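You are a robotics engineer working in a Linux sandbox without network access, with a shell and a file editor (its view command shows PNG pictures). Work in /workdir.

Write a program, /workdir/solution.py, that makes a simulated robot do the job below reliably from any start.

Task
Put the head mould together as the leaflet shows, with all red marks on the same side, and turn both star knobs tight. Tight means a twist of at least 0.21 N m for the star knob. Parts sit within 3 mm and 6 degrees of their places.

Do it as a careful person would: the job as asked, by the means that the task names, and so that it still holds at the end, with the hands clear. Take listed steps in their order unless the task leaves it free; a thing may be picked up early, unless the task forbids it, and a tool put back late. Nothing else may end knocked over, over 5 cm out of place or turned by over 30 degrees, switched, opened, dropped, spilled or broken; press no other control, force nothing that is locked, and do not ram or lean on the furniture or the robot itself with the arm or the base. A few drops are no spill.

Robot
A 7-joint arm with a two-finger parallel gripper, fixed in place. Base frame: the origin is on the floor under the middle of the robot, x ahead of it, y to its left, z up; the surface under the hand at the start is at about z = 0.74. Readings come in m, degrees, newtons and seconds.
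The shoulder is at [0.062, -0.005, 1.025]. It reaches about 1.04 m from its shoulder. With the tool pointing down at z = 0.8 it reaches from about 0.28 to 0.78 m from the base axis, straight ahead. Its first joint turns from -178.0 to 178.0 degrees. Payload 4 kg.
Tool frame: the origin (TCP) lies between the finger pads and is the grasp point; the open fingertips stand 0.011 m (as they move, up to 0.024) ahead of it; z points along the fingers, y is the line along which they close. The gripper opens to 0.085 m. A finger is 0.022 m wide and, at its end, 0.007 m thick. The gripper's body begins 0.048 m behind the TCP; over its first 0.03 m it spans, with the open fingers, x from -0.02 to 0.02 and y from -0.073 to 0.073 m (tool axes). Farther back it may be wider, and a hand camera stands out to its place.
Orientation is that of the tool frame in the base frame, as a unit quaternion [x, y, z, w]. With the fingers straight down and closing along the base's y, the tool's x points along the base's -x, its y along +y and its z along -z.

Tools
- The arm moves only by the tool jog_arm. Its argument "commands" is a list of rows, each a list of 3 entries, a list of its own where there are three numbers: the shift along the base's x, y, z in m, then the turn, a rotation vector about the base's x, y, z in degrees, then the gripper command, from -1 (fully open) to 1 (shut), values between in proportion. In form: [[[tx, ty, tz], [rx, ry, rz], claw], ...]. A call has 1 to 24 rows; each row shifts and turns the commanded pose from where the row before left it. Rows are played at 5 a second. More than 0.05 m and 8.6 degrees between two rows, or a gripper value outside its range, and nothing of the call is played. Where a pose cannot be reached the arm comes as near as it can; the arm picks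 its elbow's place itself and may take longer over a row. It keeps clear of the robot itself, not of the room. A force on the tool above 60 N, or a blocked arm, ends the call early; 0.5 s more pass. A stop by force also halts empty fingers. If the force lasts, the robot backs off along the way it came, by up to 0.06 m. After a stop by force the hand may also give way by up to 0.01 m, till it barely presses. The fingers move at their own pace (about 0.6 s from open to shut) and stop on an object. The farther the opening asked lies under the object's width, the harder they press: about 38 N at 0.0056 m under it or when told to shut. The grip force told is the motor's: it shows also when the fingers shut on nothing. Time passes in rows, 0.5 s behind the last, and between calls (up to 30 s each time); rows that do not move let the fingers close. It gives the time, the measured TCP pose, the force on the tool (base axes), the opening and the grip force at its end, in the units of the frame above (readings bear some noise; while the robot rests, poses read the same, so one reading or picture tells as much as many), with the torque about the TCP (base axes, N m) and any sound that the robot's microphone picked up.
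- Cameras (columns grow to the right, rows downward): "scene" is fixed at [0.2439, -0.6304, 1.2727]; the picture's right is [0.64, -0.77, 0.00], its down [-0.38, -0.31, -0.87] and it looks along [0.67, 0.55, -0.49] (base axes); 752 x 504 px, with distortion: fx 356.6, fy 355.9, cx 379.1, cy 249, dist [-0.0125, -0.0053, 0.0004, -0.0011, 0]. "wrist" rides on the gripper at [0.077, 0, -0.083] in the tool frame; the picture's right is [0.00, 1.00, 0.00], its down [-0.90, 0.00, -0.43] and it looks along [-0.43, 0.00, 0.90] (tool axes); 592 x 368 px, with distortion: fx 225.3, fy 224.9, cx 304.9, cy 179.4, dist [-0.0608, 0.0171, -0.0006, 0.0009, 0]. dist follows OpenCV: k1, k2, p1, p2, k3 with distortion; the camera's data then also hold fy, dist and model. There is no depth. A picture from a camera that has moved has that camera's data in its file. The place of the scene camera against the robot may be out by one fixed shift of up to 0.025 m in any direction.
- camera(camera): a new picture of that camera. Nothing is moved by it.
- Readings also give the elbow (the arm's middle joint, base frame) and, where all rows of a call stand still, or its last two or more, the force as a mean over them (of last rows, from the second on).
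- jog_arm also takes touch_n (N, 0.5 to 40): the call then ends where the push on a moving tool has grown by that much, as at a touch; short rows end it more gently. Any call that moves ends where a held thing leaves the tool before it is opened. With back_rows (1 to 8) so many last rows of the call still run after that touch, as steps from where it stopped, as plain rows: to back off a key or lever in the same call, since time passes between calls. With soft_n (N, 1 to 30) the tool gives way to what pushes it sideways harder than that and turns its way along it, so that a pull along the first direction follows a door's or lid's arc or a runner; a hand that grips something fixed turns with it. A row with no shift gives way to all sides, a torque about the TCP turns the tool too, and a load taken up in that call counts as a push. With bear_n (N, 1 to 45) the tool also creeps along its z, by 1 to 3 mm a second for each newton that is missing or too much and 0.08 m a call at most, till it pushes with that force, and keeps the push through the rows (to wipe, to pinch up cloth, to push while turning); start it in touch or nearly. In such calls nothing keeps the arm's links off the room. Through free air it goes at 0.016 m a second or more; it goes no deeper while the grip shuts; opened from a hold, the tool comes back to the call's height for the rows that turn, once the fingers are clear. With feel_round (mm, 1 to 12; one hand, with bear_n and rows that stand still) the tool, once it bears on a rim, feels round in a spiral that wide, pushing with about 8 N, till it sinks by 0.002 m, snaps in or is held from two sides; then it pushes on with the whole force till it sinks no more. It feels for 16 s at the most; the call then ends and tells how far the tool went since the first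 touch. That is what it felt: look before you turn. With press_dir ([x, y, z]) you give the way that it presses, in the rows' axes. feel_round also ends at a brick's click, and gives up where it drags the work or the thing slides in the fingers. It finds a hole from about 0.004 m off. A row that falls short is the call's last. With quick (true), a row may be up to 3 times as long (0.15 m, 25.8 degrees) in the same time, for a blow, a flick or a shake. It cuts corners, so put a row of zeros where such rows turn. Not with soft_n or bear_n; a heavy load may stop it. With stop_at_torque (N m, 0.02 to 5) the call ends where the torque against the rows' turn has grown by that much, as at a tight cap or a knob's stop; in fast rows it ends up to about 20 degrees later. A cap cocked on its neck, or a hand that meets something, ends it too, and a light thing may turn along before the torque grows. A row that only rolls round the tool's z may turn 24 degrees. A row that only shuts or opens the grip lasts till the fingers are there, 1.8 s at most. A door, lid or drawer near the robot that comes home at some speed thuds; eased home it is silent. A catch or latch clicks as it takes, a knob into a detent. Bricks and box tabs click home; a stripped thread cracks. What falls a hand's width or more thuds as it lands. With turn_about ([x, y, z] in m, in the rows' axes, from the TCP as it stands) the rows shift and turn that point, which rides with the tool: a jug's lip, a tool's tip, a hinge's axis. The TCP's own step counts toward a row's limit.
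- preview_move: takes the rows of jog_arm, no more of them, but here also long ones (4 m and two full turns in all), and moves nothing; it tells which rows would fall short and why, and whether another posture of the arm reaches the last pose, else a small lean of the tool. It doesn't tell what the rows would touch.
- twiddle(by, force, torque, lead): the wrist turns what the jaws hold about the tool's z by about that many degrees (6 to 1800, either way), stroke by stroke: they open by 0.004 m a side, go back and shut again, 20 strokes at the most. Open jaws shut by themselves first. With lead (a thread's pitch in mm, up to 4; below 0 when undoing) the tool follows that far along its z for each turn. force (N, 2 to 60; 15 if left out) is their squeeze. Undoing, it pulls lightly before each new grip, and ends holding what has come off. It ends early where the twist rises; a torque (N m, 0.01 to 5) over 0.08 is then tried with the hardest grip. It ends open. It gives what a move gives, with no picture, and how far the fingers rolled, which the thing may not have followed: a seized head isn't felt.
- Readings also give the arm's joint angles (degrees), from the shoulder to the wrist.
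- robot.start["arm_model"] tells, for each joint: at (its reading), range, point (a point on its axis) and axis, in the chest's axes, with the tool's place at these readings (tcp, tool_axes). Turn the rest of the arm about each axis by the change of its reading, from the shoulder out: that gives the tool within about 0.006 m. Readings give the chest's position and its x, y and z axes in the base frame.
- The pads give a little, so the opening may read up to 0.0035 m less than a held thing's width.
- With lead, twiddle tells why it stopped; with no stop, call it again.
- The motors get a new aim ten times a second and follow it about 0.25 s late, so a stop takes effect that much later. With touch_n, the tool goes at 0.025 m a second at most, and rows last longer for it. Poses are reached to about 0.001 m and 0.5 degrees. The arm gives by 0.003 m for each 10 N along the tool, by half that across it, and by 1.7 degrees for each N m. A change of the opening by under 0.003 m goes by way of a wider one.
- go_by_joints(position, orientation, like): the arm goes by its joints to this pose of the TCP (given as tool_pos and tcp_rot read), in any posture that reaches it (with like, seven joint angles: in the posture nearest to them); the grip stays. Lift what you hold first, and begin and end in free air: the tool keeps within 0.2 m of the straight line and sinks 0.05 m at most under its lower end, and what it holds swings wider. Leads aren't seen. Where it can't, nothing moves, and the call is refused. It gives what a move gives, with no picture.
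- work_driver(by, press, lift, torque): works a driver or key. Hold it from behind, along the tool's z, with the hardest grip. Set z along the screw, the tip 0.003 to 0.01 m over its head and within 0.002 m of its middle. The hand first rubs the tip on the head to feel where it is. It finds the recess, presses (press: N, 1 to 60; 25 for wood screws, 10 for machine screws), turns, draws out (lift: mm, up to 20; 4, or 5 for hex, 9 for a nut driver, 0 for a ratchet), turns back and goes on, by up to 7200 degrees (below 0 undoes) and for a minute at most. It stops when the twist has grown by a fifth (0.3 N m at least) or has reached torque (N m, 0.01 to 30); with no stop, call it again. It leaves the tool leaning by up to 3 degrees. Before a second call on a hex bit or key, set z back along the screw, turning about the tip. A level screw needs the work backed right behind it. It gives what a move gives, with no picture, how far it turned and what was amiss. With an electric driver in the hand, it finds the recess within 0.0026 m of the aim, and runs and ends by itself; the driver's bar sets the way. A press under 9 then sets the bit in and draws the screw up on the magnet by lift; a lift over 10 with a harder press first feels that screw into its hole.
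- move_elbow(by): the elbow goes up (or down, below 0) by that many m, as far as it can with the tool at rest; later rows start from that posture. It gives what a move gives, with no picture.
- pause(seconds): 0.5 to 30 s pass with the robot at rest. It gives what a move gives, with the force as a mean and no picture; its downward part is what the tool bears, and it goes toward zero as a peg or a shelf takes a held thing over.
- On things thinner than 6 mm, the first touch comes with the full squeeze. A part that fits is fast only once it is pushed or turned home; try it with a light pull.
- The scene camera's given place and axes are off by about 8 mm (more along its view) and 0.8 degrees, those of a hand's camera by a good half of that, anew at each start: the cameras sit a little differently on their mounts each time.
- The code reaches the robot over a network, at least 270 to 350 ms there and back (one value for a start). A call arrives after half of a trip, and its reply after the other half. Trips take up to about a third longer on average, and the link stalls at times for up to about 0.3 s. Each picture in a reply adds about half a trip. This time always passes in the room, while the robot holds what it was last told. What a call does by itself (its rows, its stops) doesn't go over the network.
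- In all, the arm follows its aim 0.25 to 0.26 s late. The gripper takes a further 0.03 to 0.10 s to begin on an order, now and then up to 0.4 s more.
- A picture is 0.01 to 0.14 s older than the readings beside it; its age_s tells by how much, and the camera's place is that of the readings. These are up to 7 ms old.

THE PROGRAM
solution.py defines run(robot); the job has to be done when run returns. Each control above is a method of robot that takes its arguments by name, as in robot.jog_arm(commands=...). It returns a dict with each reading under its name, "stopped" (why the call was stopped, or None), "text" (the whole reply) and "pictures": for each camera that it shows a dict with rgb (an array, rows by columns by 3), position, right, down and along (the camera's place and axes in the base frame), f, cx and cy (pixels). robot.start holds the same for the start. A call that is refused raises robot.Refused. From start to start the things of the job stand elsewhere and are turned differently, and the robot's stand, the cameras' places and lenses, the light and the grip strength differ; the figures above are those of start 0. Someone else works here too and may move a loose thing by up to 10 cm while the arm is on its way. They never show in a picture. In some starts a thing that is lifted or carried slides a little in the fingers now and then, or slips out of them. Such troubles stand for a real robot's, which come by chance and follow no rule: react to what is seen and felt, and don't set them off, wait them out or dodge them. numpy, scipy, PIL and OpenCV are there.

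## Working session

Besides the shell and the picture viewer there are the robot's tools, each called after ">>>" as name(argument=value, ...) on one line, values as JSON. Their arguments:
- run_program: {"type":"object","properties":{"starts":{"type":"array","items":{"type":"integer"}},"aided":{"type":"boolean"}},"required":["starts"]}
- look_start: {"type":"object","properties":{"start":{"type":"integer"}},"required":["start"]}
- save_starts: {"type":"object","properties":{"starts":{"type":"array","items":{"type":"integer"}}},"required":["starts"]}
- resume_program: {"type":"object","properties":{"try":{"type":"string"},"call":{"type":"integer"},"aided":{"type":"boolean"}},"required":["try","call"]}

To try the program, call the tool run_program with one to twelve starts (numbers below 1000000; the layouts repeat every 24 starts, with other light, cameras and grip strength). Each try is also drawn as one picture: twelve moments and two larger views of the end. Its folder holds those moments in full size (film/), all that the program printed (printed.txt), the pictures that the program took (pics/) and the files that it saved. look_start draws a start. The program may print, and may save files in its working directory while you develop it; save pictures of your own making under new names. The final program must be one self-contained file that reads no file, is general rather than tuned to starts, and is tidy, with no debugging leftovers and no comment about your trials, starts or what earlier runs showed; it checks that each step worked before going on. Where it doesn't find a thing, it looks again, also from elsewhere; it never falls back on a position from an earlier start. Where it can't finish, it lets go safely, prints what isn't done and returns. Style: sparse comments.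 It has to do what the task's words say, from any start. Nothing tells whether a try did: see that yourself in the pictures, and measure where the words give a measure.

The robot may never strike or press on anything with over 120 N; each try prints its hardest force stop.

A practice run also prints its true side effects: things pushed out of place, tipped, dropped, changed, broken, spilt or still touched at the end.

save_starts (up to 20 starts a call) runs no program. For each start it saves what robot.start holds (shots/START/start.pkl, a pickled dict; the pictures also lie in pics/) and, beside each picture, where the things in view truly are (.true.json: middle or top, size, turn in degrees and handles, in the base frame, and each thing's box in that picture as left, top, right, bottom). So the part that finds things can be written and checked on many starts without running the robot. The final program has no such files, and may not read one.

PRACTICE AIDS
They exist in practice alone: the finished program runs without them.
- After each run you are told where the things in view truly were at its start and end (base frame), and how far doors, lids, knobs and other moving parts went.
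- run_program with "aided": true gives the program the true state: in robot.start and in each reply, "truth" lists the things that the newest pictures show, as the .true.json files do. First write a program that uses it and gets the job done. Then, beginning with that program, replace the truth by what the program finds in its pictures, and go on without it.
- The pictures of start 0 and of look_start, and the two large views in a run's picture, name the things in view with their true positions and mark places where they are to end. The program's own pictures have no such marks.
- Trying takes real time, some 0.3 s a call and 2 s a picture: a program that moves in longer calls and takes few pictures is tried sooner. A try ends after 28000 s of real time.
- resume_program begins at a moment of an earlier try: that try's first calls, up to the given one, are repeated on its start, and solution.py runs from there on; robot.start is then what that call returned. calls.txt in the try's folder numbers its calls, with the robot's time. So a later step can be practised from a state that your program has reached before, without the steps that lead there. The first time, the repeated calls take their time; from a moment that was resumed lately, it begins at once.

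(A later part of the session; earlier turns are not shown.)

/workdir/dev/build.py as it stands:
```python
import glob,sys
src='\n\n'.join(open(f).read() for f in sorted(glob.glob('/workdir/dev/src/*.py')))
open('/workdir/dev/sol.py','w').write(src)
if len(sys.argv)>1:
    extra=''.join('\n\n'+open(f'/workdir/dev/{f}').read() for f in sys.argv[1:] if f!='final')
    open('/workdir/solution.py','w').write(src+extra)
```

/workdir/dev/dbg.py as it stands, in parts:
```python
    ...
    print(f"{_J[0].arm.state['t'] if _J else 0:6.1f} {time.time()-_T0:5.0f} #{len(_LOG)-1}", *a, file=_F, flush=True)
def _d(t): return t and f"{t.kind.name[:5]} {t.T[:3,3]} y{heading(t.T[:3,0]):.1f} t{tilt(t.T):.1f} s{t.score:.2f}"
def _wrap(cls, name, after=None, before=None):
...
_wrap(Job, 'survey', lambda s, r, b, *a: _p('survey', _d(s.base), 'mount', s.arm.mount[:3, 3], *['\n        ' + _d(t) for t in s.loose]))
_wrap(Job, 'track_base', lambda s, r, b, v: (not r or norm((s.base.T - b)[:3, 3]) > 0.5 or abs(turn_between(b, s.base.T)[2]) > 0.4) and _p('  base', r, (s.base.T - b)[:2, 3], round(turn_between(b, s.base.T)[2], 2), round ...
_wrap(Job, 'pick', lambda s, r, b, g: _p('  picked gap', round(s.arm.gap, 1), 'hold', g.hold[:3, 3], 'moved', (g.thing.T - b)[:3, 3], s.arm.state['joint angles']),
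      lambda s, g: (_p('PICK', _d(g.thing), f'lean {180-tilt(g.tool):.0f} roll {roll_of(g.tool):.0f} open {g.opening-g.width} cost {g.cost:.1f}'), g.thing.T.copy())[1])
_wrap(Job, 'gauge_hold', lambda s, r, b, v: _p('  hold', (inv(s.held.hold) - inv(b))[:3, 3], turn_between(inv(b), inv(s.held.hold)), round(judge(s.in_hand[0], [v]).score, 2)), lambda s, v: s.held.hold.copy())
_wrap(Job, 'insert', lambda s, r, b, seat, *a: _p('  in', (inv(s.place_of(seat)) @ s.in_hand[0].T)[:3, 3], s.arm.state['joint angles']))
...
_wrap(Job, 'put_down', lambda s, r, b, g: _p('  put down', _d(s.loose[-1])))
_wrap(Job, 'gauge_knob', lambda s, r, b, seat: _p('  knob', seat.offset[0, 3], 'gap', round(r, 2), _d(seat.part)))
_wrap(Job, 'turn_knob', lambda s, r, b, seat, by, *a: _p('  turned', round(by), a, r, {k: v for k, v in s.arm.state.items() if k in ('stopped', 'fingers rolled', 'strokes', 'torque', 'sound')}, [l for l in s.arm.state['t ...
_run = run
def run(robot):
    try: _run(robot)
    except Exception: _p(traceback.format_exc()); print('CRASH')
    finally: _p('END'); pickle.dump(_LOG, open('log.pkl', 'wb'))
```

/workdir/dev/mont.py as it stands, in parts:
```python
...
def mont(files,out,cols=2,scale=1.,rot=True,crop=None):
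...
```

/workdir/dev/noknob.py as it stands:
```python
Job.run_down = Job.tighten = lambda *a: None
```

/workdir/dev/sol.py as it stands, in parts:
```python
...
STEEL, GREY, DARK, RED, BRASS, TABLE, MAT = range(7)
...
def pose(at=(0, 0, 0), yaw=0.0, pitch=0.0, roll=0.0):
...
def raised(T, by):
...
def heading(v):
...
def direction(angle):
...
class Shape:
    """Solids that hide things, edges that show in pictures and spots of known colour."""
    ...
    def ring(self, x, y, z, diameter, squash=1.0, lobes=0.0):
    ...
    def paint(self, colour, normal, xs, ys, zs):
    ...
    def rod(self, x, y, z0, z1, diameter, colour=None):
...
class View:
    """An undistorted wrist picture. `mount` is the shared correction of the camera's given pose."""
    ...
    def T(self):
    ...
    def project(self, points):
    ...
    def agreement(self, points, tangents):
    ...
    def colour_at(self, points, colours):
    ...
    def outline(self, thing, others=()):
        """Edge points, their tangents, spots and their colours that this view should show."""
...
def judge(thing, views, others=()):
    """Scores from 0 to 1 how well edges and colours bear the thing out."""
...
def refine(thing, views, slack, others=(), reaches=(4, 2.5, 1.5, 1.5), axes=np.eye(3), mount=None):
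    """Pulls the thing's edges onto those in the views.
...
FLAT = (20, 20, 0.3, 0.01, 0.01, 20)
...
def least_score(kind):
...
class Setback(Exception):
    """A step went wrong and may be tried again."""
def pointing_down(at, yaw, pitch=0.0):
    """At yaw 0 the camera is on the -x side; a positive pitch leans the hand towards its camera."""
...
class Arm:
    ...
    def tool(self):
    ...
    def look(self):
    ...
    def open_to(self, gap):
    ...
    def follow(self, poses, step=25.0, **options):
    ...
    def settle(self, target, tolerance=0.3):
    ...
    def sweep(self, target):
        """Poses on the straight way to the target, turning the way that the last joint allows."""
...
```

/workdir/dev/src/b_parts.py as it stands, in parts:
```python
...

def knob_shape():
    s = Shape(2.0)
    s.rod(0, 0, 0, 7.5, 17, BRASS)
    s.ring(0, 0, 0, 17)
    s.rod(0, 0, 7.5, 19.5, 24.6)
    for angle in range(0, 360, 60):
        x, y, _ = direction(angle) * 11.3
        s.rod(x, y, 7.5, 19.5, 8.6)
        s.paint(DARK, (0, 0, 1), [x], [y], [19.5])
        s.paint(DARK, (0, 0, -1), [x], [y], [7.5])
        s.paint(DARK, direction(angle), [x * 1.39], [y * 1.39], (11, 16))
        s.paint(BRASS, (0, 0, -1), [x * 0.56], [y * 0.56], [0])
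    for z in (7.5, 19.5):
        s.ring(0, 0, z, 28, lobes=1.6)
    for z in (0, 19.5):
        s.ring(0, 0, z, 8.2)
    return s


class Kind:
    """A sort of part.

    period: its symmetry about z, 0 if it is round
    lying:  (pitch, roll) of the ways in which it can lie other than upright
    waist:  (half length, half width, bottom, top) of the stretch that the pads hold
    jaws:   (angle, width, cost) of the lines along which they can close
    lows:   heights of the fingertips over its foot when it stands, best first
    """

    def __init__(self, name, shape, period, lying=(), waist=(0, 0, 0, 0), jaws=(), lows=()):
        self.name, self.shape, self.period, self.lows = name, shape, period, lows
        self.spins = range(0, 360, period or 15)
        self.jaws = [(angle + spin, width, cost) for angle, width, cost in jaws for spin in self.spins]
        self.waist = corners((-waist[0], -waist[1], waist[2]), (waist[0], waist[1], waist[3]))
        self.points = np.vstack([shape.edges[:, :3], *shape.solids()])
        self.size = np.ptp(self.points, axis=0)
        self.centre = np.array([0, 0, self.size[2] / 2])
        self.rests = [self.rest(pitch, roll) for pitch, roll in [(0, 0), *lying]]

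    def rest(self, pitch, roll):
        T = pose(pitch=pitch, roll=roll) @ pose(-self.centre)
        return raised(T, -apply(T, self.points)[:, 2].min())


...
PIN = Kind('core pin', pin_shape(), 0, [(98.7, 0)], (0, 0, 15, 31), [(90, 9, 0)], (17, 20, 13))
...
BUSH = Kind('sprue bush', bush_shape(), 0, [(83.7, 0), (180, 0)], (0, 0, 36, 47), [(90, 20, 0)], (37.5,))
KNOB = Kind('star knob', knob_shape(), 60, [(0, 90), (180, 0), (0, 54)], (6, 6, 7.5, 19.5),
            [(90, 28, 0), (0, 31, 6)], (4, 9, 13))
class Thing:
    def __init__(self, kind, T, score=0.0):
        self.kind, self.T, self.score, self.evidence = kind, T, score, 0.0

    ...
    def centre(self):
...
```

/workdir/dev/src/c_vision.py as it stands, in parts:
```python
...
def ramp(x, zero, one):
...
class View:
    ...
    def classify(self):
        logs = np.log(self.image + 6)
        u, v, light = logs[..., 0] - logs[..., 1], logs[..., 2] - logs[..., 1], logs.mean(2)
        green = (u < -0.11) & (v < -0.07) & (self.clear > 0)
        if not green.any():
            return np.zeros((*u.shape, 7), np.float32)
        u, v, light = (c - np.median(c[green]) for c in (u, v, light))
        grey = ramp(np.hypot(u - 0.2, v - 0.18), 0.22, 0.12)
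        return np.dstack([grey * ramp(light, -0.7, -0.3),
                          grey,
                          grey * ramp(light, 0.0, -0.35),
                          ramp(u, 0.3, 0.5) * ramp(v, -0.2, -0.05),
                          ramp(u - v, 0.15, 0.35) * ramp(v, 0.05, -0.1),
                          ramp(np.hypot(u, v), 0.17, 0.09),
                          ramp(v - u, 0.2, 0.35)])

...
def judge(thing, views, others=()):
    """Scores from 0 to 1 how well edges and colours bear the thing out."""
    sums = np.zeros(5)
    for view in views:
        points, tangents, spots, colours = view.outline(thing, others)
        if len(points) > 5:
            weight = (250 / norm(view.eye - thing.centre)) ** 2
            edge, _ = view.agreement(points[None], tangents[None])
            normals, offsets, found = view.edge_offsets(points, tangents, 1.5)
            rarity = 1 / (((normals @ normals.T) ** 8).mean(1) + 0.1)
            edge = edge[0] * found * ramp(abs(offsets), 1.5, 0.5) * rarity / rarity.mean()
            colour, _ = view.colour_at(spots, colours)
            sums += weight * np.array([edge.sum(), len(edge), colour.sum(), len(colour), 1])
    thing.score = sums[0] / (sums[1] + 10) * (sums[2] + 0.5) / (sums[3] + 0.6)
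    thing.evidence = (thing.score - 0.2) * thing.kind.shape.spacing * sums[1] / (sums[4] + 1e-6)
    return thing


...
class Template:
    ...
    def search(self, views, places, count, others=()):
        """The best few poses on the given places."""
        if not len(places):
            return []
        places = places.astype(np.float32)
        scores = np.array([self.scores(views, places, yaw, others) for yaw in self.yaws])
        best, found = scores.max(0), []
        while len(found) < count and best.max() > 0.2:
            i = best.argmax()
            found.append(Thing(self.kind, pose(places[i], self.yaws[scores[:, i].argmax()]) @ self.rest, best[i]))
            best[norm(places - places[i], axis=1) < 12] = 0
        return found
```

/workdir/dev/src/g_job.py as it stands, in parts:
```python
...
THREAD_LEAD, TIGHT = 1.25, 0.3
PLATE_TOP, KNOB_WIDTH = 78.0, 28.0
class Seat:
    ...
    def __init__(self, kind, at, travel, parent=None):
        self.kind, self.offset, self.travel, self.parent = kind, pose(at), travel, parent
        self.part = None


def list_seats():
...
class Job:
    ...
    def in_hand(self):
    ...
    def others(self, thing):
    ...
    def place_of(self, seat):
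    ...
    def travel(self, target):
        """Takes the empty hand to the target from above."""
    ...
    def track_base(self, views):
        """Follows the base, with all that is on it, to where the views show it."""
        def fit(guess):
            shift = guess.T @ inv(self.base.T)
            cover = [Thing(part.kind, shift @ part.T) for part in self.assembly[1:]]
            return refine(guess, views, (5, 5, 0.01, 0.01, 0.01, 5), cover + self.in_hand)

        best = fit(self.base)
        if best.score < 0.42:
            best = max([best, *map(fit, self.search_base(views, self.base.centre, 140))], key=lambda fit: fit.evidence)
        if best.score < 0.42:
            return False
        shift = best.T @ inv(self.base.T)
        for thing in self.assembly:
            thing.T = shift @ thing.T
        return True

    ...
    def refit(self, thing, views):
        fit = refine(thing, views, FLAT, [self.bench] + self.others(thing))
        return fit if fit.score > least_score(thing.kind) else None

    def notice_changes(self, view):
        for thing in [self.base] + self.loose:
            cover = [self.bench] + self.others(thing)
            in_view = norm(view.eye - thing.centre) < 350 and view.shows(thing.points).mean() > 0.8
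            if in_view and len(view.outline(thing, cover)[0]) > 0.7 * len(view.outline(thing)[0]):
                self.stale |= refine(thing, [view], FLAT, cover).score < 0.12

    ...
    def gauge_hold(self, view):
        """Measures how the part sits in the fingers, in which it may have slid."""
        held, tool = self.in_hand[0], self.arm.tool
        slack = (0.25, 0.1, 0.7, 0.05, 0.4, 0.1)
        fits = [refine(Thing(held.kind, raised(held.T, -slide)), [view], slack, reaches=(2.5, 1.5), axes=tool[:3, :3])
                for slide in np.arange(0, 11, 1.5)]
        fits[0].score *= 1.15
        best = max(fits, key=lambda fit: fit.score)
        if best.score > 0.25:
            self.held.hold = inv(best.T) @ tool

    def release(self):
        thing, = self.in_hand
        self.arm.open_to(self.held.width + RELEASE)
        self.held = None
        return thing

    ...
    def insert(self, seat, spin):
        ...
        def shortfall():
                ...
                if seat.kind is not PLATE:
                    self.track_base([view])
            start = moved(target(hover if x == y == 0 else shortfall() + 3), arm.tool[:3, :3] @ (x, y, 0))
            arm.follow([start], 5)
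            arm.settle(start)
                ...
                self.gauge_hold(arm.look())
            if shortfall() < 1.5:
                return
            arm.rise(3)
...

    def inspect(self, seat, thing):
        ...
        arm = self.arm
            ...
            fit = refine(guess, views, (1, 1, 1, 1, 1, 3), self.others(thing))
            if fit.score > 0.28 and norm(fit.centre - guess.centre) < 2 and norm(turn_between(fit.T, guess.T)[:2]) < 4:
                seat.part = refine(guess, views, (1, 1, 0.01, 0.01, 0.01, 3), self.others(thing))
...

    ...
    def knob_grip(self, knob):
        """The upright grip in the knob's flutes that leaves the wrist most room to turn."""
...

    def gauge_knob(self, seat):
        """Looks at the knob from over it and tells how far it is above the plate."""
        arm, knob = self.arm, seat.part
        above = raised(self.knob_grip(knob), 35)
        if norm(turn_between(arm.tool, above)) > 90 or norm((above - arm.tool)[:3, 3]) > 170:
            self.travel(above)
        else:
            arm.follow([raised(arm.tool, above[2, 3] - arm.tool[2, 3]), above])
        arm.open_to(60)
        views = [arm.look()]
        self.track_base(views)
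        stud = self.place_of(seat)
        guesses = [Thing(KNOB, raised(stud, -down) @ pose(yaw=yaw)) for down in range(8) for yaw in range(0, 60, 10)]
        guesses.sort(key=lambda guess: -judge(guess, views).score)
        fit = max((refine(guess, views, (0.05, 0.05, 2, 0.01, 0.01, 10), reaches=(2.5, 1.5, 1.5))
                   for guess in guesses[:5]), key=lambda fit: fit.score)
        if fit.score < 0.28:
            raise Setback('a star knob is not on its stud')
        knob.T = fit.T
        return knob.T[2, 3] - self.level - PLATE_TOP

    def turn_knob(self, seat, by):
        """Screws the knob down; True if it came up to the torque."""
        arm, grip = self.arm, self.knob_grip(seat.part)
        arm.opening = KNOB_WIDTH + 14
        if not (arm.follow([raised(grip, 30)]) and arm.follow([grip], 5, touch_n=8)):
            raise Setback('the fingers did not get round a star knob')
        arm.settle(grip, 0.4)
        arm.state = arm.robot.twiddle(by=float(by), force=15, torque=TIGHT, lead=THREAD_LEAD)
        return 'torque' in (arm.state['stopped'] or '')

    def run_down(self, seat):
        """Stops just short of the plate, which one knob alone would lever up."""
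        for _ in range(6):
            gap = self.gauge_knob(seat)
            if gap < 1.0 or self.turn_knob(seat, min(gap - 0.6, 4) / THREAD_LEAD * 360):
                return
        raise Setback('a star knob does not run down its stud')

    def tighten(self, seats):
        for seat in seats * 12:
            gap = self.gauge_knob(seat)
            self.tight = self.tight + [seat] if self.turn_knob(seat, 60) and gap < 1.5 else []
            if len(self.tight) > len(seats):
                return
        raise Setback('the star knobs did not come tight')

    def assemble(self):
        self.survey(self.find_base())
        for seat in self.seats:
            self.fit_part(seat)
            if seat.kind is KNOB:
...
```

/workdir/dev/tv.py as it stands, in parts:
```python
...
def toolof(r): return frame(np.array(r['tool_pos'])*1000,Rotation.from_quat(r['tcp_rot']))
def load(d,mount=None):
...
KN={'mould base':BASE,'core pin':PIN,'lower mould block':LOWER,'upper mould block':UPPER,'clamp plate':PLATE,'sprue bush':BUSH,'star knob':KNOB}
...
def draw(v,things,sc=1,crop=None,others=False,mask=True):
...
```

```bash
cd /workdir/runs; f(){ grep -v "^        " $1/dbg.txt | grep -v "  stop\|picked" | sed "s/'stopped': //; s/'torque': [^]]*\], //" | cut -c1-150; }; f 013_start5 | awk '/PICK star/{p=1} p' | grep -v " hold" | head -42; echo; f 013_start19 | tail -6; echo; f 013_start10 | awk '/PICK sprue/{p=1} p' | grep -v " hold"|cut -c1-120
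```

```text
 478.0   573 #53 PICK star  [ 465.8 -145.5  740.1] y42.8 t0.0 s0.49 lean 0 roll 63 open 18 cost 0.0
 511.5   601 #56   base True [-0.4 -0.8] -0.11 0.66
 519.5   613 #57   in [ 0.1 -0.3  0.5] [9.3, 34.9, -0.2, 96.6, -0.2, 48.8, 23.2]
 523.1   620 #58   SEATED star  [528.   81.5 825.1] y33.0 t0.0 s0.53 [-0.  -0.4  0. ]
 527.6   625 #59   base True [-0.5 -0. ] -0.06 0.67
 527.6   625 #59   knob -73.0 gap 7.69 star  [527.8  81.4 825.8] y-85.8 t0.0 s0.53
 600.9   822 #59   turned 1152 () False {None, 'fingers rolled': 890.0, 'strokes': 6} []
 612.7   832 #60   knob -73.0 gap 4.68 star  [528.   81.7 822.8] y-76.0 t0.0 s0.53
 626.5   843 #60   settle [0.6 0.4 0.6] [-0.1  0.1 -0.2]
 687.0  1059 #60   turned 1152 () False {None, 'fingers rolled': 840.0, 'strokes': 6} []
 696.1  1070 #61   knob -73.0 gap 2.87 star  [528.2  81.5 821. ] y-75.1 t0.0 s0.53
 779.2  1252 #61   turned 653 () True {'the twist at the wrist rose to the torque asked for', 'fingers rolled': 560.0, 'strokes': 7} ['stopped: the tw
 779.2  1252 #61 PICK star  [ 758.5 -107.   740.3] y1.2 t0.0 s0.42 lean 0 roll 70 open 18 cost 1.7
 820.5  1296 #65   settle [ 0.4  0.7 -0.4] [-0.2 -0.1 -0.1]
 894.7  1416 #73   settle [ 0.4  0.7 -0. ] [ 0.   0.3 -0.4]
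 942.8  1491 #77   settle [ 0.2 -0.7 -0.6] [0.  0.1 0.1]
 963.7  1527 #80 SETBACK the star knob would not go in
 973.6  1538 #81   put down star  [624.2 -21.4 740.1] y0.0 t0.0 s0.00
 973.6  1539 #81 PICK star  [624.2 -21.4 740.1] y0.0 t0.0 s0.00 lean 0 roll -58 open 18 cost 0.0
 988.2  1549 #83 SETBACK the star knob is not where it was
1057.8  1623 #96 survey mould [512.5  10.3 740.1] y-102.4 t0.0 s0.73 mount [-2.7 -2.5 -1.2] 
1057.8  1624 #96 PICK star  [624.1 -20.8 740.3] y0.4 t0.0 s0.44 lean 0 roll -58 open 18 cost 0.0
1080.2  1639 #98 SETBACK the star knob is not where it was
1148.7  1700 #111 survey mould [512.4  10.3 740.1] y-102.5 t0.0 s0.73 mount [-2.7 -2.5 -1.2] 
1148.7  1700 #111 PICK star  [624.2 -20.7 740.3] y0.0 t0.0 s0.41 lean 0 roll -58 open 18 cost 0.0
1163.6  1711 #113 SETBACK the star knob is not where it was
1231.9  1775 #126 survey mould [512.4  10.3 740.1] y-102.5 t0.0 s0.73 mount [-2.7 -2.5 -1.2] 
1231.9  1776 #126 PICK star  [624.2 -20.7 740.3] y0.4 t0.0 s0.46 lean 0 roll -58 open 18 cost 0.0
1247.0  1786 #128 SETBACK the star knob is not where it was
1315.0  1851 #141 survey mould [512.5  10.4 740.1] y-102.5 t0.0 s0.73 mount [-2.7 -2.5 -1.2] 
1315.0  1851 #141 PICK star  [624.2 -20.7 740.2] y0.4 t0.0 s0.45 lean 0 roll -58 open 18 cost 0.0
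1332.3  1864 #143 SETBACK the star knob is not where it was
1400.8  1933 #156 survey mould [512.5  10.3 740.1] y-102.5 t0.0 s0.73 mount [-2.7 -2.5 -1.2] 
1400.8  1933 #156 PICK star  [624.3 -20.8 740.3] y-0.1 t0.0 s0.41 lean 0 roll -58 open 18 cost 0.0
1419.2  1948 #158 SETBACK the star knob is not where it was
1487.1  2015 #171 survey mould [512.5  10.3 740.1] y-102.4 t0.0 s0.73 mount [-2.7 -2.5 -1.2] 
1487.1  2015 #171 PICK star  [624.3 -20.8 740.3] y0.2 t0.0 s0.46 lean 0 roll 62 open 18 cost 0.0
1525.5  2052 #174   base True [0.6 0.5] -0.28 0.66
1574.2  2136 #179   settle [-0.7 -0.6 -0.4] [-0.1 -0.1 -0.1]
1595.6  2176 #181   settle [-0.7  0.3 -0.2] [-0.1 -0.1 -0.1]
1661.2  2300 #190 SETBACK the star knob would not go in
1675.6  2316 #191   put down star  [624.1 -20.7 740.1] y0.0 t0.0 s0.00

1153.6  1695 #81   turned 60 () True {'the twist at the wrist rose to the torque asked for', 'fingers rolled': 1.0, 'strokes': 2} ['stopped: the twist
1157.3  1699 #82   knob 73.0 gap 0.4 star  [625.9 -62.8 818.5] y-61.8 t0.0 s0.57
1170.5  1720 #82   turned 60 () False {None, 'fingers rolled': 60.0, 'strokes': 1} []
1178.8  1726 #83   base True [-0.3 -0.4] -0.17 0.8
1178.8  1727 #83 SETBACK a star knob is not on its stud
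1181.0  1728 #83 END

 459.7   553 #50 PICK sprue [734.7   8.4 739.9] y-0.8 t0.0 s0.59 lean 8 roll -34 open 18 cost 0.6
 470.8   563 #52 SETBACK the sprue bush is not where it was
 539.5   636 #65 survey mould [506.8  59.4 739.9] y16.4 t0.0 s0.76 mount [ 3.6 -0.9  6.7] 
 539.5   637 #65 PICK sprue [734.5   8.3 739.9] y-0.9 t0.0 s0.59 lean 8 roll -34 open 18 cost 0.6
 556.5   654 #67 SETBACK the sprue bush is not where it was
 625.1   729 #80 survey mould [506.8  59.4 739.9] y16.5 t0.0 s0.76 mount [ 3.6 -0.9  6.7] 
 625.1   729 #80 PICK sprue [734.4   8.4 739.9] y-1.0 t0.0 s0.61 lean 8 roll -50 open 18 cost 0.6
 681.8   790 #84   in [ 0.9 -0.2 -0.1] [-24.5, 40.8, -41.5, 101.1, 24.5, 48.2, 65.8]
 685.5   796 #85   SEATED sprue [507.6  60.  781.9] y136.8 t0.0 s0.76 [-0.4 -0.4 -0. ]
 685.5   797 #85 PICK star  [ 688.  -122.8  740.1] y5.5 t0.0 s0.47 lean 0 roll 77 open 18 cost 0.0
 725.1   846 #89   in [-0.4  0.3  0.1] [1.6, 25.6, -5.5, 115.1, 3.7, 39.6, 67.3]
 728.8   852 #90   SEATED star  [436.8  38.4 824.9] y16.7 t0.0 s0.64 [-0.3  0.   0. ]
 740.1   861 #91   knob -73.0 gap 7.14 star  [436.8  38.7 825. ] y75.3 t0.0 s0.64
 753.1   869 #91   settle [-0.6  0.3 -0. ] [-0.1 -0.1  0. ]
 815.8  1054 #91   turned 1152 () False {None, 'fingers rolled': 890.0, 'strokes': 6} []
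 827.2  1065 #92   knob -73.0 gap 4.16 star  [436.8  38.8 822.1] y25.6 t0.0 s0.64
 902.9  1223 #92   turned 1025 () False {None, 'fingers rolled': 900.0, 'strokes': 6} []
 914.6  1233 #93   knob -73.0 gap 1.42 star  [436.9  38.9 819.3] y26.1 t0.0 s0.64
 947.7  1298 #93   turned 237 () False {None, 'fingers rolled': 237.0, 'strokes': 3} []
 951.8  1303 #94   knob -73.0 gap 0.27 star  [437.   38.9 818.2] y29.0 t0.0 s0.64
 951.8  1304 #94 PICK star  [ 780.5 -303.5  739.8] y22.4 t0.0 s0.51 lean 16 roll -17 open 18 cost 2.8
 991.1  1345 #98   in [-0.4 -0.6 -2. ] [-23.7, 44.5, -39.0, 91.4, 15.7, 47.3, 61.2]
 994.8  1349 #99   SEATED star  [576.9  79.9 824.9] y136.9 t0.0 s0.68 [-0.3  0.   0. ]
1005.9  1359 #100   knob 73.0 gap 7.11 star  [576.8  80.1 825. ] y18.4 t0.0 s0.68
1072.7  1518 #100   turned 1152 () False {None, 'fingers rolled': 870.0, 'strokes': 6} []
1083.7  1528 #101 SETBACK a star knob is not on its stud
1086.0  1528 #101 END
```

```bash
cd /workdir/dev; cat >> tv.py <<'E'
KK={k.name:k for k in KN.values()}
_L={}
def log(d):
    if d not in _L: _L.clear(); _L[d]=pickle.load(open(f'/workdir/runs/{d}/log.pkl','rb'))
    return _L[d]
def get(d,i):
    s,r,p,t=log(d)[i]; v=View(p,toolof(r),min(85,max(0,r['finger_gap']*1000)),log(d)[-1][0]['mount']); v.truth=t; v.tags=s['tags']; v.r=r
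    mk=lambda e: e and Thing(KK[e[0]],e[1])
    v.base=mk(s['base']); v.loose=[mk(e) for e in s['loose']]; v.seats=[mk(e) for e in s['seats']]; v.held=[mk(e) for e in s['held']]
    return v
def nearest(v,things,kind=None): return min([t for t in things if t and (kind is None or t.kind is kind)],key=lambda t:norm(t.centre[:2]-v.tool[:2,3]))
def parts(t,v,others=()):
    p,tg,sp,c=v.outline(t,others); return f"s {judge(t,[v],others).score:.2f} edge {v.agreement(p[None],tg[None])[0].mean():.2f} col {[(int(k),round(float(v.colour_at(sp[c==k],c[c==k])[0].mean()),2),int((c==k).sum())) for k in np.unique(c)]}"
E
cat > /tmp/t2.py <<'E'
from tv import *
ims=[]
for d,i,k,src in (('013_start5',83,KNOB,'loose'),('013_start5',61,KNOB,'seats'),('013_start5',65,KNOB,'held'),('013_start19',83,KNOB,'seats'),('013_start10',52,BUSH,'loose'),('013_start10',101,KNOB,'seats'),('013_start3',17,PIN,'held'),('013_start3',22,PIN,'held'),('013_start3',61,KNOB,'seats'),('013_start3',52,BUSH,'held')):
    v=get(d,i); t=nearest(v,getattr(get(d,min(i+1,len(log(d))-1)) if src=='seats' else v,src),k); print(d,i,parts(t,v),[x['foot_top_z'] for x in v.truth if x['name']=='star knob'])
    ims.append(np.vstack([draw(v,[t],3,55),draw(v,[Thing(k,t.T)][:1],3,55,mask=False)*0+cv2.resize(v.image[...,::-1][tuple(slice(int(c)-55,int(c)+55) for c in v.project(t.centre)[::-1])].astype(np.uint8),None,fx=3,fy=3,interpolation=cv2.INTER_CUBIC)]))
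mont(ims,'/tmp/a.png',5,1,True)
E
./py /tmp/t2.py
```

```text
013_start5 83 s 0.20 edge 0.68 col [(2, 0.41, 8)] [[0.74, 0.759], [0.817, 0.837]]
013_start5 61 s 0.44 edge 0.61 col [(2, 0.86, 8)] [[0.74, 0.759], [0.819, 0.839]]
013_start5 65 s 0.29 edge 0.47 col [(2, 1.0, 8)] [[0.837, 0.857], [0.817, 0.837]]
013_start19 83 s 0.22 edge 0.67 col [(2, 0.49, 8)] [[0.818, 0.838], [0.818, 0.837]]
013_start10 52 s 0.27 edge 0.86 col [(4, 0.5, 4)] [[0.74, 0.759], [0.74, 0.759]]
013_start10 101 s 0.04 edge 0.27 col [(2, 0.41, 8)] [[0.818, 0.838], [0.822, 0.842]]
013_start3 17 s 0.20 edge 0.63 col [(0, 0.8, 5)] [[0.744, 0.763], [0.74, 0.759]]
013_start3 22 s 0.02 edge 0.34 col [(0, 0.07, 5)] [[0.744, 0.763], [0.74, 0.759]]
013_start3 61 s 0.65 edge 0.81 col [(2, 1.0, 8)] [[0.744, 0.763], [0.82, 0.839]]
013_start3 52 s 0.47 edge 0.70 col [(4, 1.0, 4)] [[0.744, 0.763], [0.74, 0.759]]
```

View /tmp/a.png

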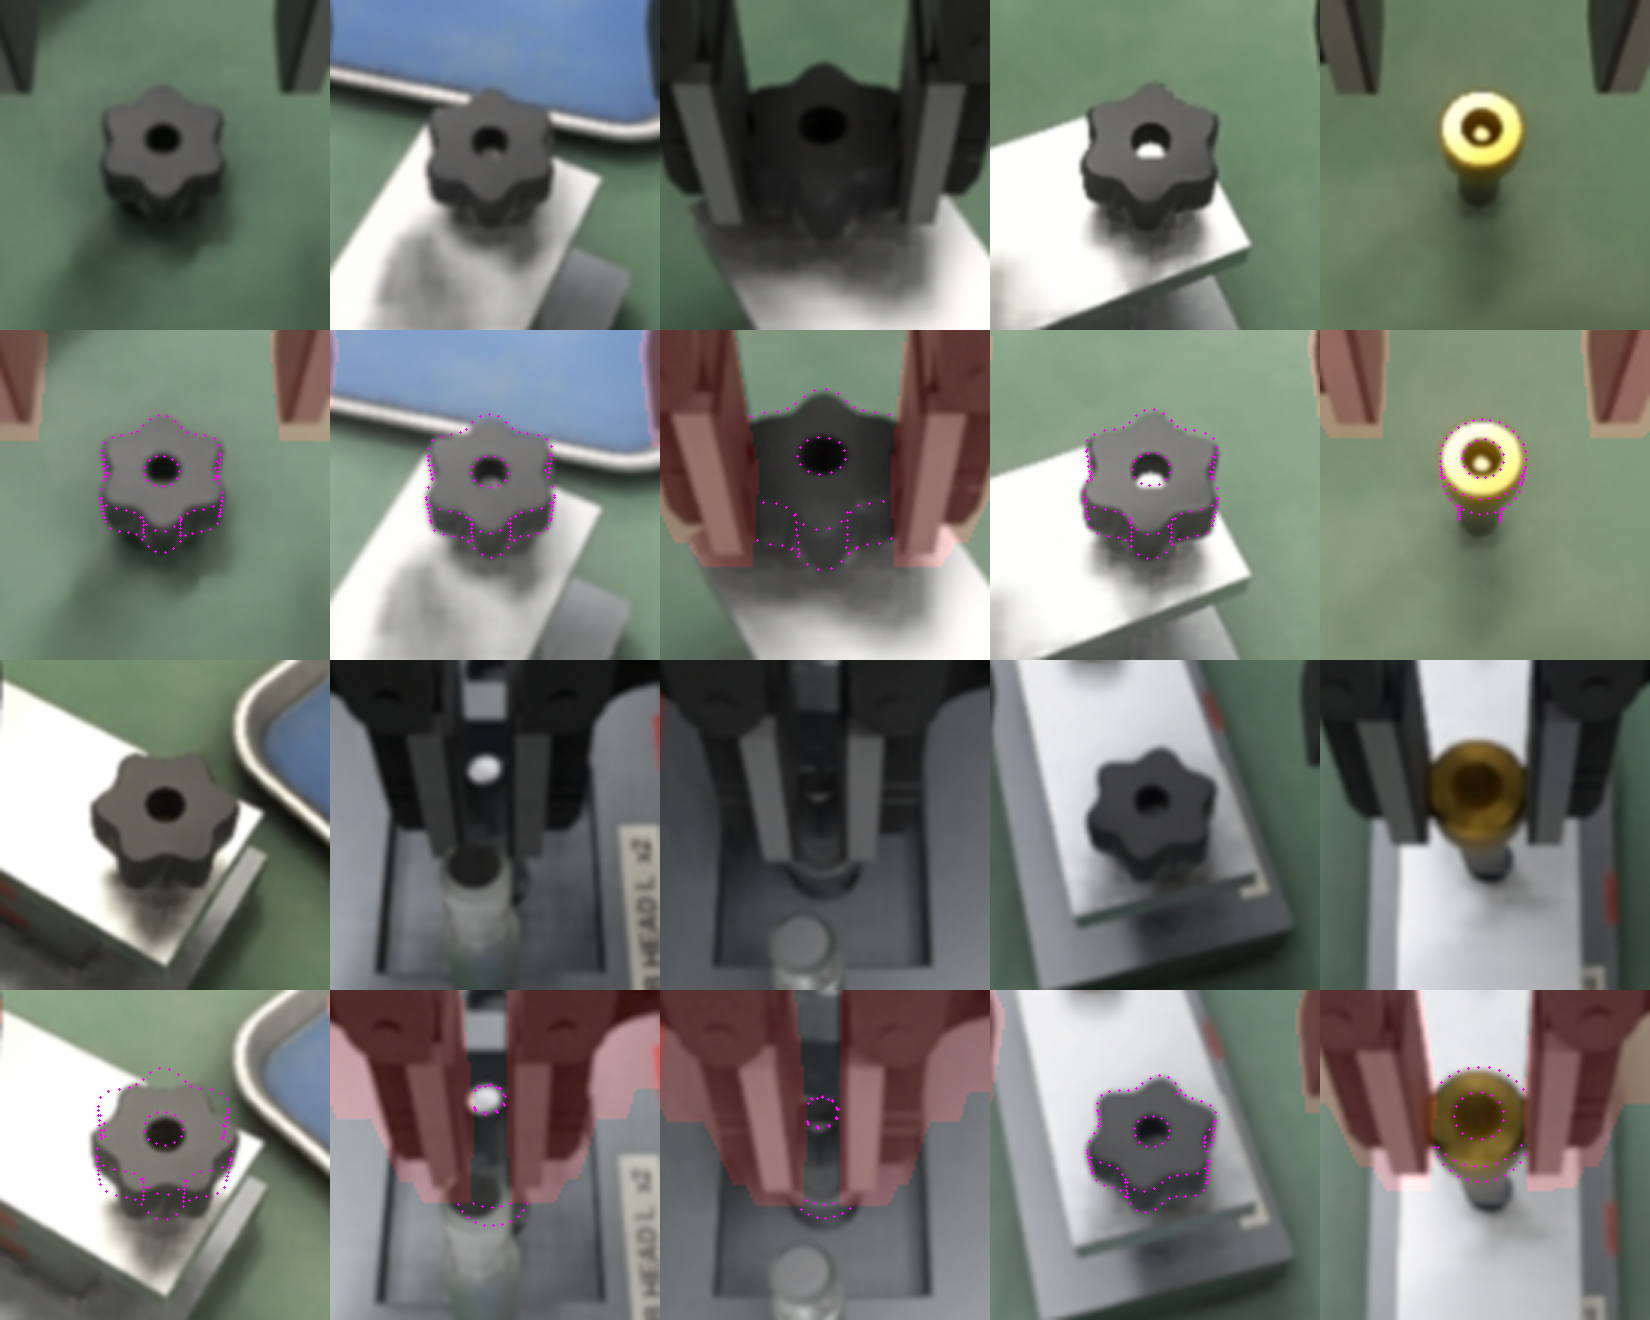

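```bash
cd /workdir/dev; cat > /tmp/t2.py <<'E'
from tv import *
data=[]
for s in (3,5,10,19):
    d=f'013_start{s}'
    for i in range(len(log(d))):
        st=log(d)[i][0]
        if st['tags'][-1:]==['pick'] and (s!=5 or i<100):
            v=get(d,i); t=nearest(v,v.loose)
            if t.kind is KNOB: data.append((v,t,'t'))
        if st['tags'][-1:]==['gauge_knob']:
            v=get(d,i); t=nearest(v,get(d,min(i+1,len(log(d))-1)).seats,KNOB)
            x=min([x for x in v.truth if x['name']=='star knob'],key=lambda x:norm(np.array(x['centre'])*1000-t.centre))
            t.T=pose((*t.T[:2,3],(x['centre'][2]+sum(x['foot_top_z']))/3*1000-9.75),x['yaw']); data.append((v,t,'k'))
print(len(data))
def mk(zt,dt,lob,zb,db,hole,rods):
    s=Shape(2.0); s.rod(0,0,0,7.5,17); s.ring(0,0,0,17); s.rod(0,0,zb,zt,dt-2*lob-0.3)
    for a in range(0,360,60):
        x,y,_=direction(a)*(dt/2+lob-4.3); s.rod(x,y,zb,zt,8.6)
    s.ring(0,0,zt,dt,lobes=lob); s.ring(0,0,zb,db,lobes=lob); s.ring(0,0,19.5,hole)
    return Kind('k',s,60)
def ev(p):
    k=mk(*p,0); r=[refine(Thing(k,t.T),[v],FLAT if w=='t' else (.05,.05,1,.01,.01,10),reaches=(1.5,1.5)) for v,t,w in data]; return np.mean([x.score for x in r]),r
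p=np.array([19.5,28,1.6,7.5,28,8.2]); best=ev(p)[0]; print(best)
for it in range(3):
    for i,st in enumerate((0.4,0.3,0.1,0.4,0.4,0.2)):
        for sg in (-1,1):
            while True:
                q=p.copy(); q[i]+=sg*st; e=ev(q)[0]
                if e>best: best,p=e,q
                else: break
    print(p,best)
print(np.array([x.T[2,3]-t.T[2,3] for x,(v,t,w) in zip(ev(p)[1],data) if w=='k']))
E
./py /tmp/t2.py
```

```text
58
0.4778096205511254
[19.5 27.4  1.8  7.1 27.6  8.2] 0.5054312295069116
[19.5 27.4  1.8  6.7 27.6  8.4] 0.506138252130303
[19.5 27.4  1.8  6.7 27.6  8.4] 0.506138252130303
[ 0.36  0.22  0.12  0.41  0.64  0.65  0.42  0.2   0.03  0.26 -0.02  0.46  0.02 -0.06  0.66  0.75  1.3   0.19  0.09  0.34  0.18  0.01  0.16  0.64  0.57  0.65  0.39  0.5
  0.34  0.39  0.38  0.97  0.45  0.74  0.46  0.22]
```

```bash
cd /workdir/runs; awk '$2>185 && $2<237' 013_start3/calls.txt | awk '{printf "%s:%s ", $2,$4}'; echo; grep -h "  stop" 013_start*/dbg.txt | grep -v "changed by as much" | cut -c1-220 | head; grep -h "changed by as much" 013_start3/dbg.txt | sed 's/.*was asked//' | head -12; grep -h picked 013_start{3,10}/dbg.txt | cut -c18-150
```

```text
185.2:jog_arm 185.5:camera 187.9:jog_arm 189.6:jog_arm 193.5:go_by_joints 194.5:jog_arm 194.8:camera 196.8:jog_arm 197.1:camera 198.4:jog_arm 199.6:jog_arm 200.8:jog_arm 203.3:jog_arm 204.5:jog_arm 205.8:jog_arm 207.0:jog_arm 208.2:jog_arm 209.5:jog_arm 210.8:jog_arm 212.5:jog_arm 218.2:jog_arm 219.5:jog_arm 220.6:jog_arm 221.6:jog_arm 222.0:camera 224.3:jog_arm 225.9:jog_arm 227.2:jog_arm 227.6:camera 229.0:jog_arm 232.3:jog_arm 233.6:jog_arm 235.1:jog_arm 236.2:jog_arm 236.5:camera 
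 135.4   151 #17   stop ['insert'] stopped in row 6: the force on the tool changed by as much a [528.3 -97.9 790.6] [0.2, -0.4, 0.4] gap 8.9 
 181.4   198 #22   stop ['insert'] stopped in row 6: the force on the tool changed by as much a [518.  -36.  792.3] [-0.6, -0.6, 0.2] gap 9.0 
 232.3   264 #27   stop ['insert'] stopped in row 12: the force on the tool changed by as much  [528.4 -98.  790.9] [0.5, 0.1, 1.5] gap 46.0 
 289.8   342 #32   stop ['insert'] stopped in row 12: the force on the tool changed by as much  [517.8 -32.8 790.2] [-0.2, 0.2, 0.2] gap 45.9 
 332.9   397 #37   stop ['insert'] stopped in row 6: the force on the tool changed by as much a [529.  -99.1 808.8] [0.1, -0.2, -0.2] gap 45.9 
 391.6   462 #42   stop ['insert'] stopped in row 6: the force on the tool changed by as much a [518.6 -33.6 821.2] [-0.5, 0.6, 0.6] gap 46.0 
 444.9   523 #47   stop ['insert'] stopped in row 12: the force on the tool changed by as much  [523.6 -65.8 830.8] [-0.6, -0.2, -2.0] gap 47.9 
 499.4   586 #52   stop ['insert'] stopped in row 16: the force on the tool changed by as much  [521.9 -61.7 844.7] [-0.4, 0.5, -0.8] gap 20.2 
 562.1   669 #57   stop ['insert'] stopped in row 6: the force on the tool changed by as much a [ 535.7 -138.6  852.5] [0.9, -0.1, 0.1] gap 28.0 
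 831.1  1246 #66   stop ['insert'] stopped in row 6: the force on the tool changed by as much a [510.4   6.2 852.9] [-0.6, 0.7, -0.7] gap 27.9 
  picked gap 8.9 hold [-0.1  0.1 41.1] moved [-0.1  0.1 -0. ] [-2.1, 49.8, 0.4, 81.1, -0.6, 49.0, -27.1]
  picked gap 9.0 hold [-1.7  1.  42.6] moved [-0.1  0.9  0. ] [-33.8, 65.7, 0.4, 44.6, -0.9, 61.3, 4.1]
  picked gap 46.0 hold [ 0.  -0.  32.8] moved [ 0.2 -0.3  0.1] [29.2, 54.9, -0.9, 70.3, 0.6, 55.3, 42.2]
  picked gap 45.9 hold [ 0.5 -0.  32.2] moved [ 0.6 -0.1  0.2] [21.5, 49.5, -2.2, 83.2, 1.8, 47.4, 64.1]
  picked gap 45.9 hold [-0.8  0.  24.8] moved [-0.  -0.2 -0.1] [11.4, 45.9, -0.1, 95.9, 2.6, 46.3, 11.4]
  picked gap 46.0 hold [ 1.3 -0.  37.1] moved [-0.1 -0.5 -0. ] [38.8, 60.4, 0.9, 57.2, -0.4, 62.3, -18.1]
  picked gap 47.9 hold [ 0.4  0.  22.7] moved [0.1 0.3 0.3] [-5.1, 59.8, 2.7, 61.7, -2.9, 58.3, -94.3]
  picked gap 20.2 hold [-3.9  2.3 63.2] moved [-0.   0.2 -0. ] [-28.5, 69.9, -1.6, 32.9, 2.6, 61.4, -3.5]
  picked gap 28.4 hold [ 0.3  0.  27.2] moved [ 0.8 -0.3  0. ] [-32.1, 34.2, -1.5, 126.3, 1.9, 19.4, 73.7]
  picked gap 27.9 hold [-0.7  0.  27.5] moved [0.4 0.2 0. ] [-32.6, 53.4, -1.0, 75.0, 1.0, 51.7, 38.1]
  picked gap 8.9 hold [-0.1  0.1 40.5] moved [-0.1  0.4 -0.1] [-8.8, 43.3, 0.5, 96.8, -0.5, 40.2, -36.3]
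  picked gap 9.0 hold [-1.5  0.8 41.9] moved [-0.6 -0.3 -0. ] [-3.4, 58.9, 0.0, 60.4, 4.6, 53.7, -29.7]
  picked gap 46.0 hold [ 0.1 -0.  32.7] moved [ 0.   0.1 -0. ] [22.4, 50.6, 0.5, 80.2, -0.4, 49.3, -103.8]
  picked gap 46.0 hold [ 0.3 -0.  32.7] moved [ 0.1  0.1 -0.1] [29.7, 54.6, 0.3, 70.8, -0.6, 54.7, -127.1]
  picked gap 46.1 hold [ 0.9 -0.  24.3] moved [ 0.1 -0.4 -0.2] [25.5, 37.6, -1.3, 117.4, 2.5, 25.2, 67.5]
  picked gap 46.1 hold [ 2.8 -0.  26.7] moved [ 0.2 -0.  -0. ] [26.5, 67.9, -0.3, 44.3, 9.9, 53.9, 146.2]
  picked gap 48.0 hold [ 3.3  0.  24.6] moved [ 0.1 -0.1  0. ] [11.0, 58.5, 1.3, 67.0, 17.6, 57.4, -105.1]
  picked gap 19.6 hold [-1.5  1.5 63.3] moved [ 0.1 -0.1 -0. ] [3.9, 58.6, 1.3, 56.6, 5.6, 59.4, -52.2]
  picked gap 27.8 hold [-0.1 -0.2 27.5] moved [ 0.2 -0.2  0. ] [-11.7, 60.7, -0.9, 58.7, 0.8, 60.7, 75.1]
  picked gap 28.2 hold [-2.   3.4 29.8] moved [-0.5  0.6 -0. ] [-20.1, 70.7, 2.2, 37.2, 3.7, 57.1, -20.5]
```

```bash
cd /workdir/dev; cat > ed.py <<'E'
def ed(f,*pairs):
    p=f'/workdir/dev/{f}'; s=open(p).read()
    for a,b in zip(pairs[::2],pairs[1::2]):
        if isinstance(a,tuple):
            i=s.index(a[0]); j=s.index(a[1],i) if a[1] else len(s); s=s[:i]+b+s[j:]
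        else:
            assert a in s,(f,a); s=s.replace(a,b)
    open(p,'w').write(s)
E
python3 - <<'E'
from ed import ed
ed('src/b_parts.py',("def knob_shape","class Kind"),'''def knob_shape():
    s = Shape(2.0)
    s.rod(0, 0, 0, 7.2, 17)
    s.ring(0, 0, 0, 17)
    s.rod(0, 0, 7.2, 19.5, 23.6)
    for angle in range(0, 360, 60):
        x, y, _ = direction(angle) * 11.2
        s.rod(x, y, 7.2, 19.5, 8.6)
        s.paint(DARK, (0, 0, 1), [x], [y], [19.5])
        s.paint(DARK, (0, 0, -1), [x], [y], [7.2])
        s.paint(DARK, direction(angle), [x * 1.39], [y * 1.39], (11, 16))
    for z in (7.2, 19.5):
        s.ring(0, 0, z, 27.5, lobes=1.8)
    for z in (0, 19.5):
        s.ring(0, 0, z, 8.3)
    return s


''',"        self.kind, self.T, self.score, self.evidence = kind, T, score, 0.0","        self.kind, self.T = kind, T\n        self.edges = self.score = self.evidence = 0.0","kind, T, score=0.0)","kind, T)")
ed('src/c_vision.py',"""    thing.score = sums[0] / (sums[1] + 10) * (sums[2] + 0.5) / (sums[3] + 0.6)
""","""    thing.edges = sums[0] / (sums[1] + 10)
    thing.score = thing.edges * (sums[2] + 0.5) / (sums[3] + 0.6)
""","how well edges and colours bear","how well the edges alone, and edges and colours together, bear","ramp(light, 0.0, -0.35)","ramp(light, 0.2, -0.2)"," @ self.rest, best[i]))"," @ self.rest))")
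ed('src/g_job.py',"if best.score < 0.42","if best.edges < 0.48","fit if fit.score > least_score(thing.kind) else None","fit if fit.edges > least_score(thing.kind) + 0.04 else None","cover).score < 0.12","cover).edges < 0.2",
("        fits = [refine(Thing(held.kind","    def release"),'''        fits = [refine(Thing(held.kind, raised(held.T, -slide)), [view], slack, self.assembly, (2.5, 1.5), tool[:3, :3])
                for slide in np.arange(0, 11, 1.5)]
        best = max(fits, key=lambda fit: fit.edges + 0.1 * (fit is fits[0]))
        if best.edges > 0.33:
            self.held.hold = inv(best.T) @ tool

''',"if fit.score > 0.28 and","if fit.edges > 0.33 and",
"            if shortfall() < 1.5:\n","            if shortfall() < (6 if seat.kind is PIN else 1.5):\n",
("    def gauge_knob","    def turn_knob"),'''    def gauge_knob(self, seat):
        """Looks at the knob from above and checks the count of its turns against its height."""
        arm, knob = self.arm, seat.part
        height = self.knob_grip(knob)[2, 3] + 35
        above = pointing_down((*knob.T[:2, 3], height), heading(arm.tool[:3, 1]) - 90)
        arm.opening = KNOB_WIDTH + 14
        if norm((above - arm.tool)[:3, 3]) > 170 or not arm.follow([raised(arm.tool, height - arm.tool[2, 3]), above]):
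            self.travel(raised(self.knob_grip(knob), 35))
        arm.open_to(55)
        views = [arm.look()]
        self.track_base(views)
        stud = self.place_of(seat)
        guesses = [Thing(KNOB, raised(stud, -down) @ pose(yaw=yaw)) for down in range(8) for yaw in range(0, 60, 10)]
        guesses.sort(key=lambda guess: -judge(guess, views).edges)
        fit = max((refine(guess, views, (0.05, 0.05, 2, 0.01, 0.01, 10), reaches=(2.5, 1.5, 1.5))
                   for guess in guesses[:5]), key=lambda fit: fit.edges)
        if fit.edges < 0.33:
            raise Setback('a star knob is not on its stud')
        knob.T = fit.T
        seen = knob.T[2, 3] - self.level - PLATE_TOP
        seat.thread_left = float(np.clip(seat.thread_left, seen - 1.2, seen + 0.5))

''',
("        arm.opening = KNOB_WIDTH + 14\n        if not (arm.follow([raised(grip, 30)])","    def assemble"),'''        arm.opening = KNOB_WIDTH + 14
        if not (arm.follow(arm.sweep(raised(grip, 30))) and arm.follow([grip], 5, touch_n=8)):
            raise Setback('the fingers did not get round a star knob')
        arm.settle(grip, 0.4)
        arm.state = arm.robot.twiddle(by=float(by), force=15, torque=TIGHT, lead=THREAD_LEAD)
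        seat.thread_left -= abs(arm.state['fingers rolled']) / 360 * THREAD_LEAD
        return 'torque' in (arm.state['stopped'] or '')

    def run_down(self, seat):
        """Stops just short of the plate, which one knob alone would lever up."""
        for _ in range(6):
            self.gauge_knob(seat)
            self.turn_knob(seat, np.clip((seat.thread_left - 0.3) / THREAD_LEAD * 360, 6, 720))
            if seat.thread_left < 0.6:
                return
        raise Setback('a star knob does not run down its stud')

    def tighten(self, seats):
        """Turns the knobs in turn, a little at a time, until each stays tight after the other."""
        for seat in seats * 12:
            self.gauge_knob(seat)
            self.tight = self.tight + [seat] if self.turn_knob(seat, 120) and seat.thread_left < 1 else []
            if len(self.tight) > len(seats):
                return
        raise Setback('the star knobs did not come tight')

''',"        self.part = None\n","        self.part = None\n        self.thread_left = at[2] - PLATE_TOP\n")
ed('dbg.py','s{t.score:.2f}"','s{t.score:.2f} e{t.edges:.2f}"',"s.others(s.base)).score","s.others(s.base)).edges","judge(s.in_hand[0], [v]).score","judge(s.in_hand[0], [v], s.assembly).edges","round(r, 2), _d(seat.part)","round(seat.thread_left, 2), round(seat.part.T[2,3]-s.level-78, 2), _d(seat.part)",
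"_run = run","""_S = []
_wrap(Arm, 'jog', lambda s, r, b, steps, **k: _S.append((_TAG[-1:], np.sum([x[0] for x in steps], 0), np.sum([x[1] for x in steps], 0), b, s.tool, s.gap)), lambda s, *a, **k: s.tool)
_run = run""","pickle.dump(_LOG, open('log.pkl', 'wb'))","pickle.dump(_LOG, open('log.pkl', 'wb')); pickle.dump(_S, open('jogs.pkl', 'wb'))",
"[l for l in s.arm.state['text'].split('\\n') if 'sound' in l or 'twist' in l]","[l for l in s.arm.state['text'].split('\\n') if 'sound' in l or 'crack' in l]","('stopped', 'fingers rolled', 'strokes', 'torque', 'sound')","('fingers rolled', 'strokes')")
E
python3 build.py dbg.py noknob.py
```

```text
(no output)
```

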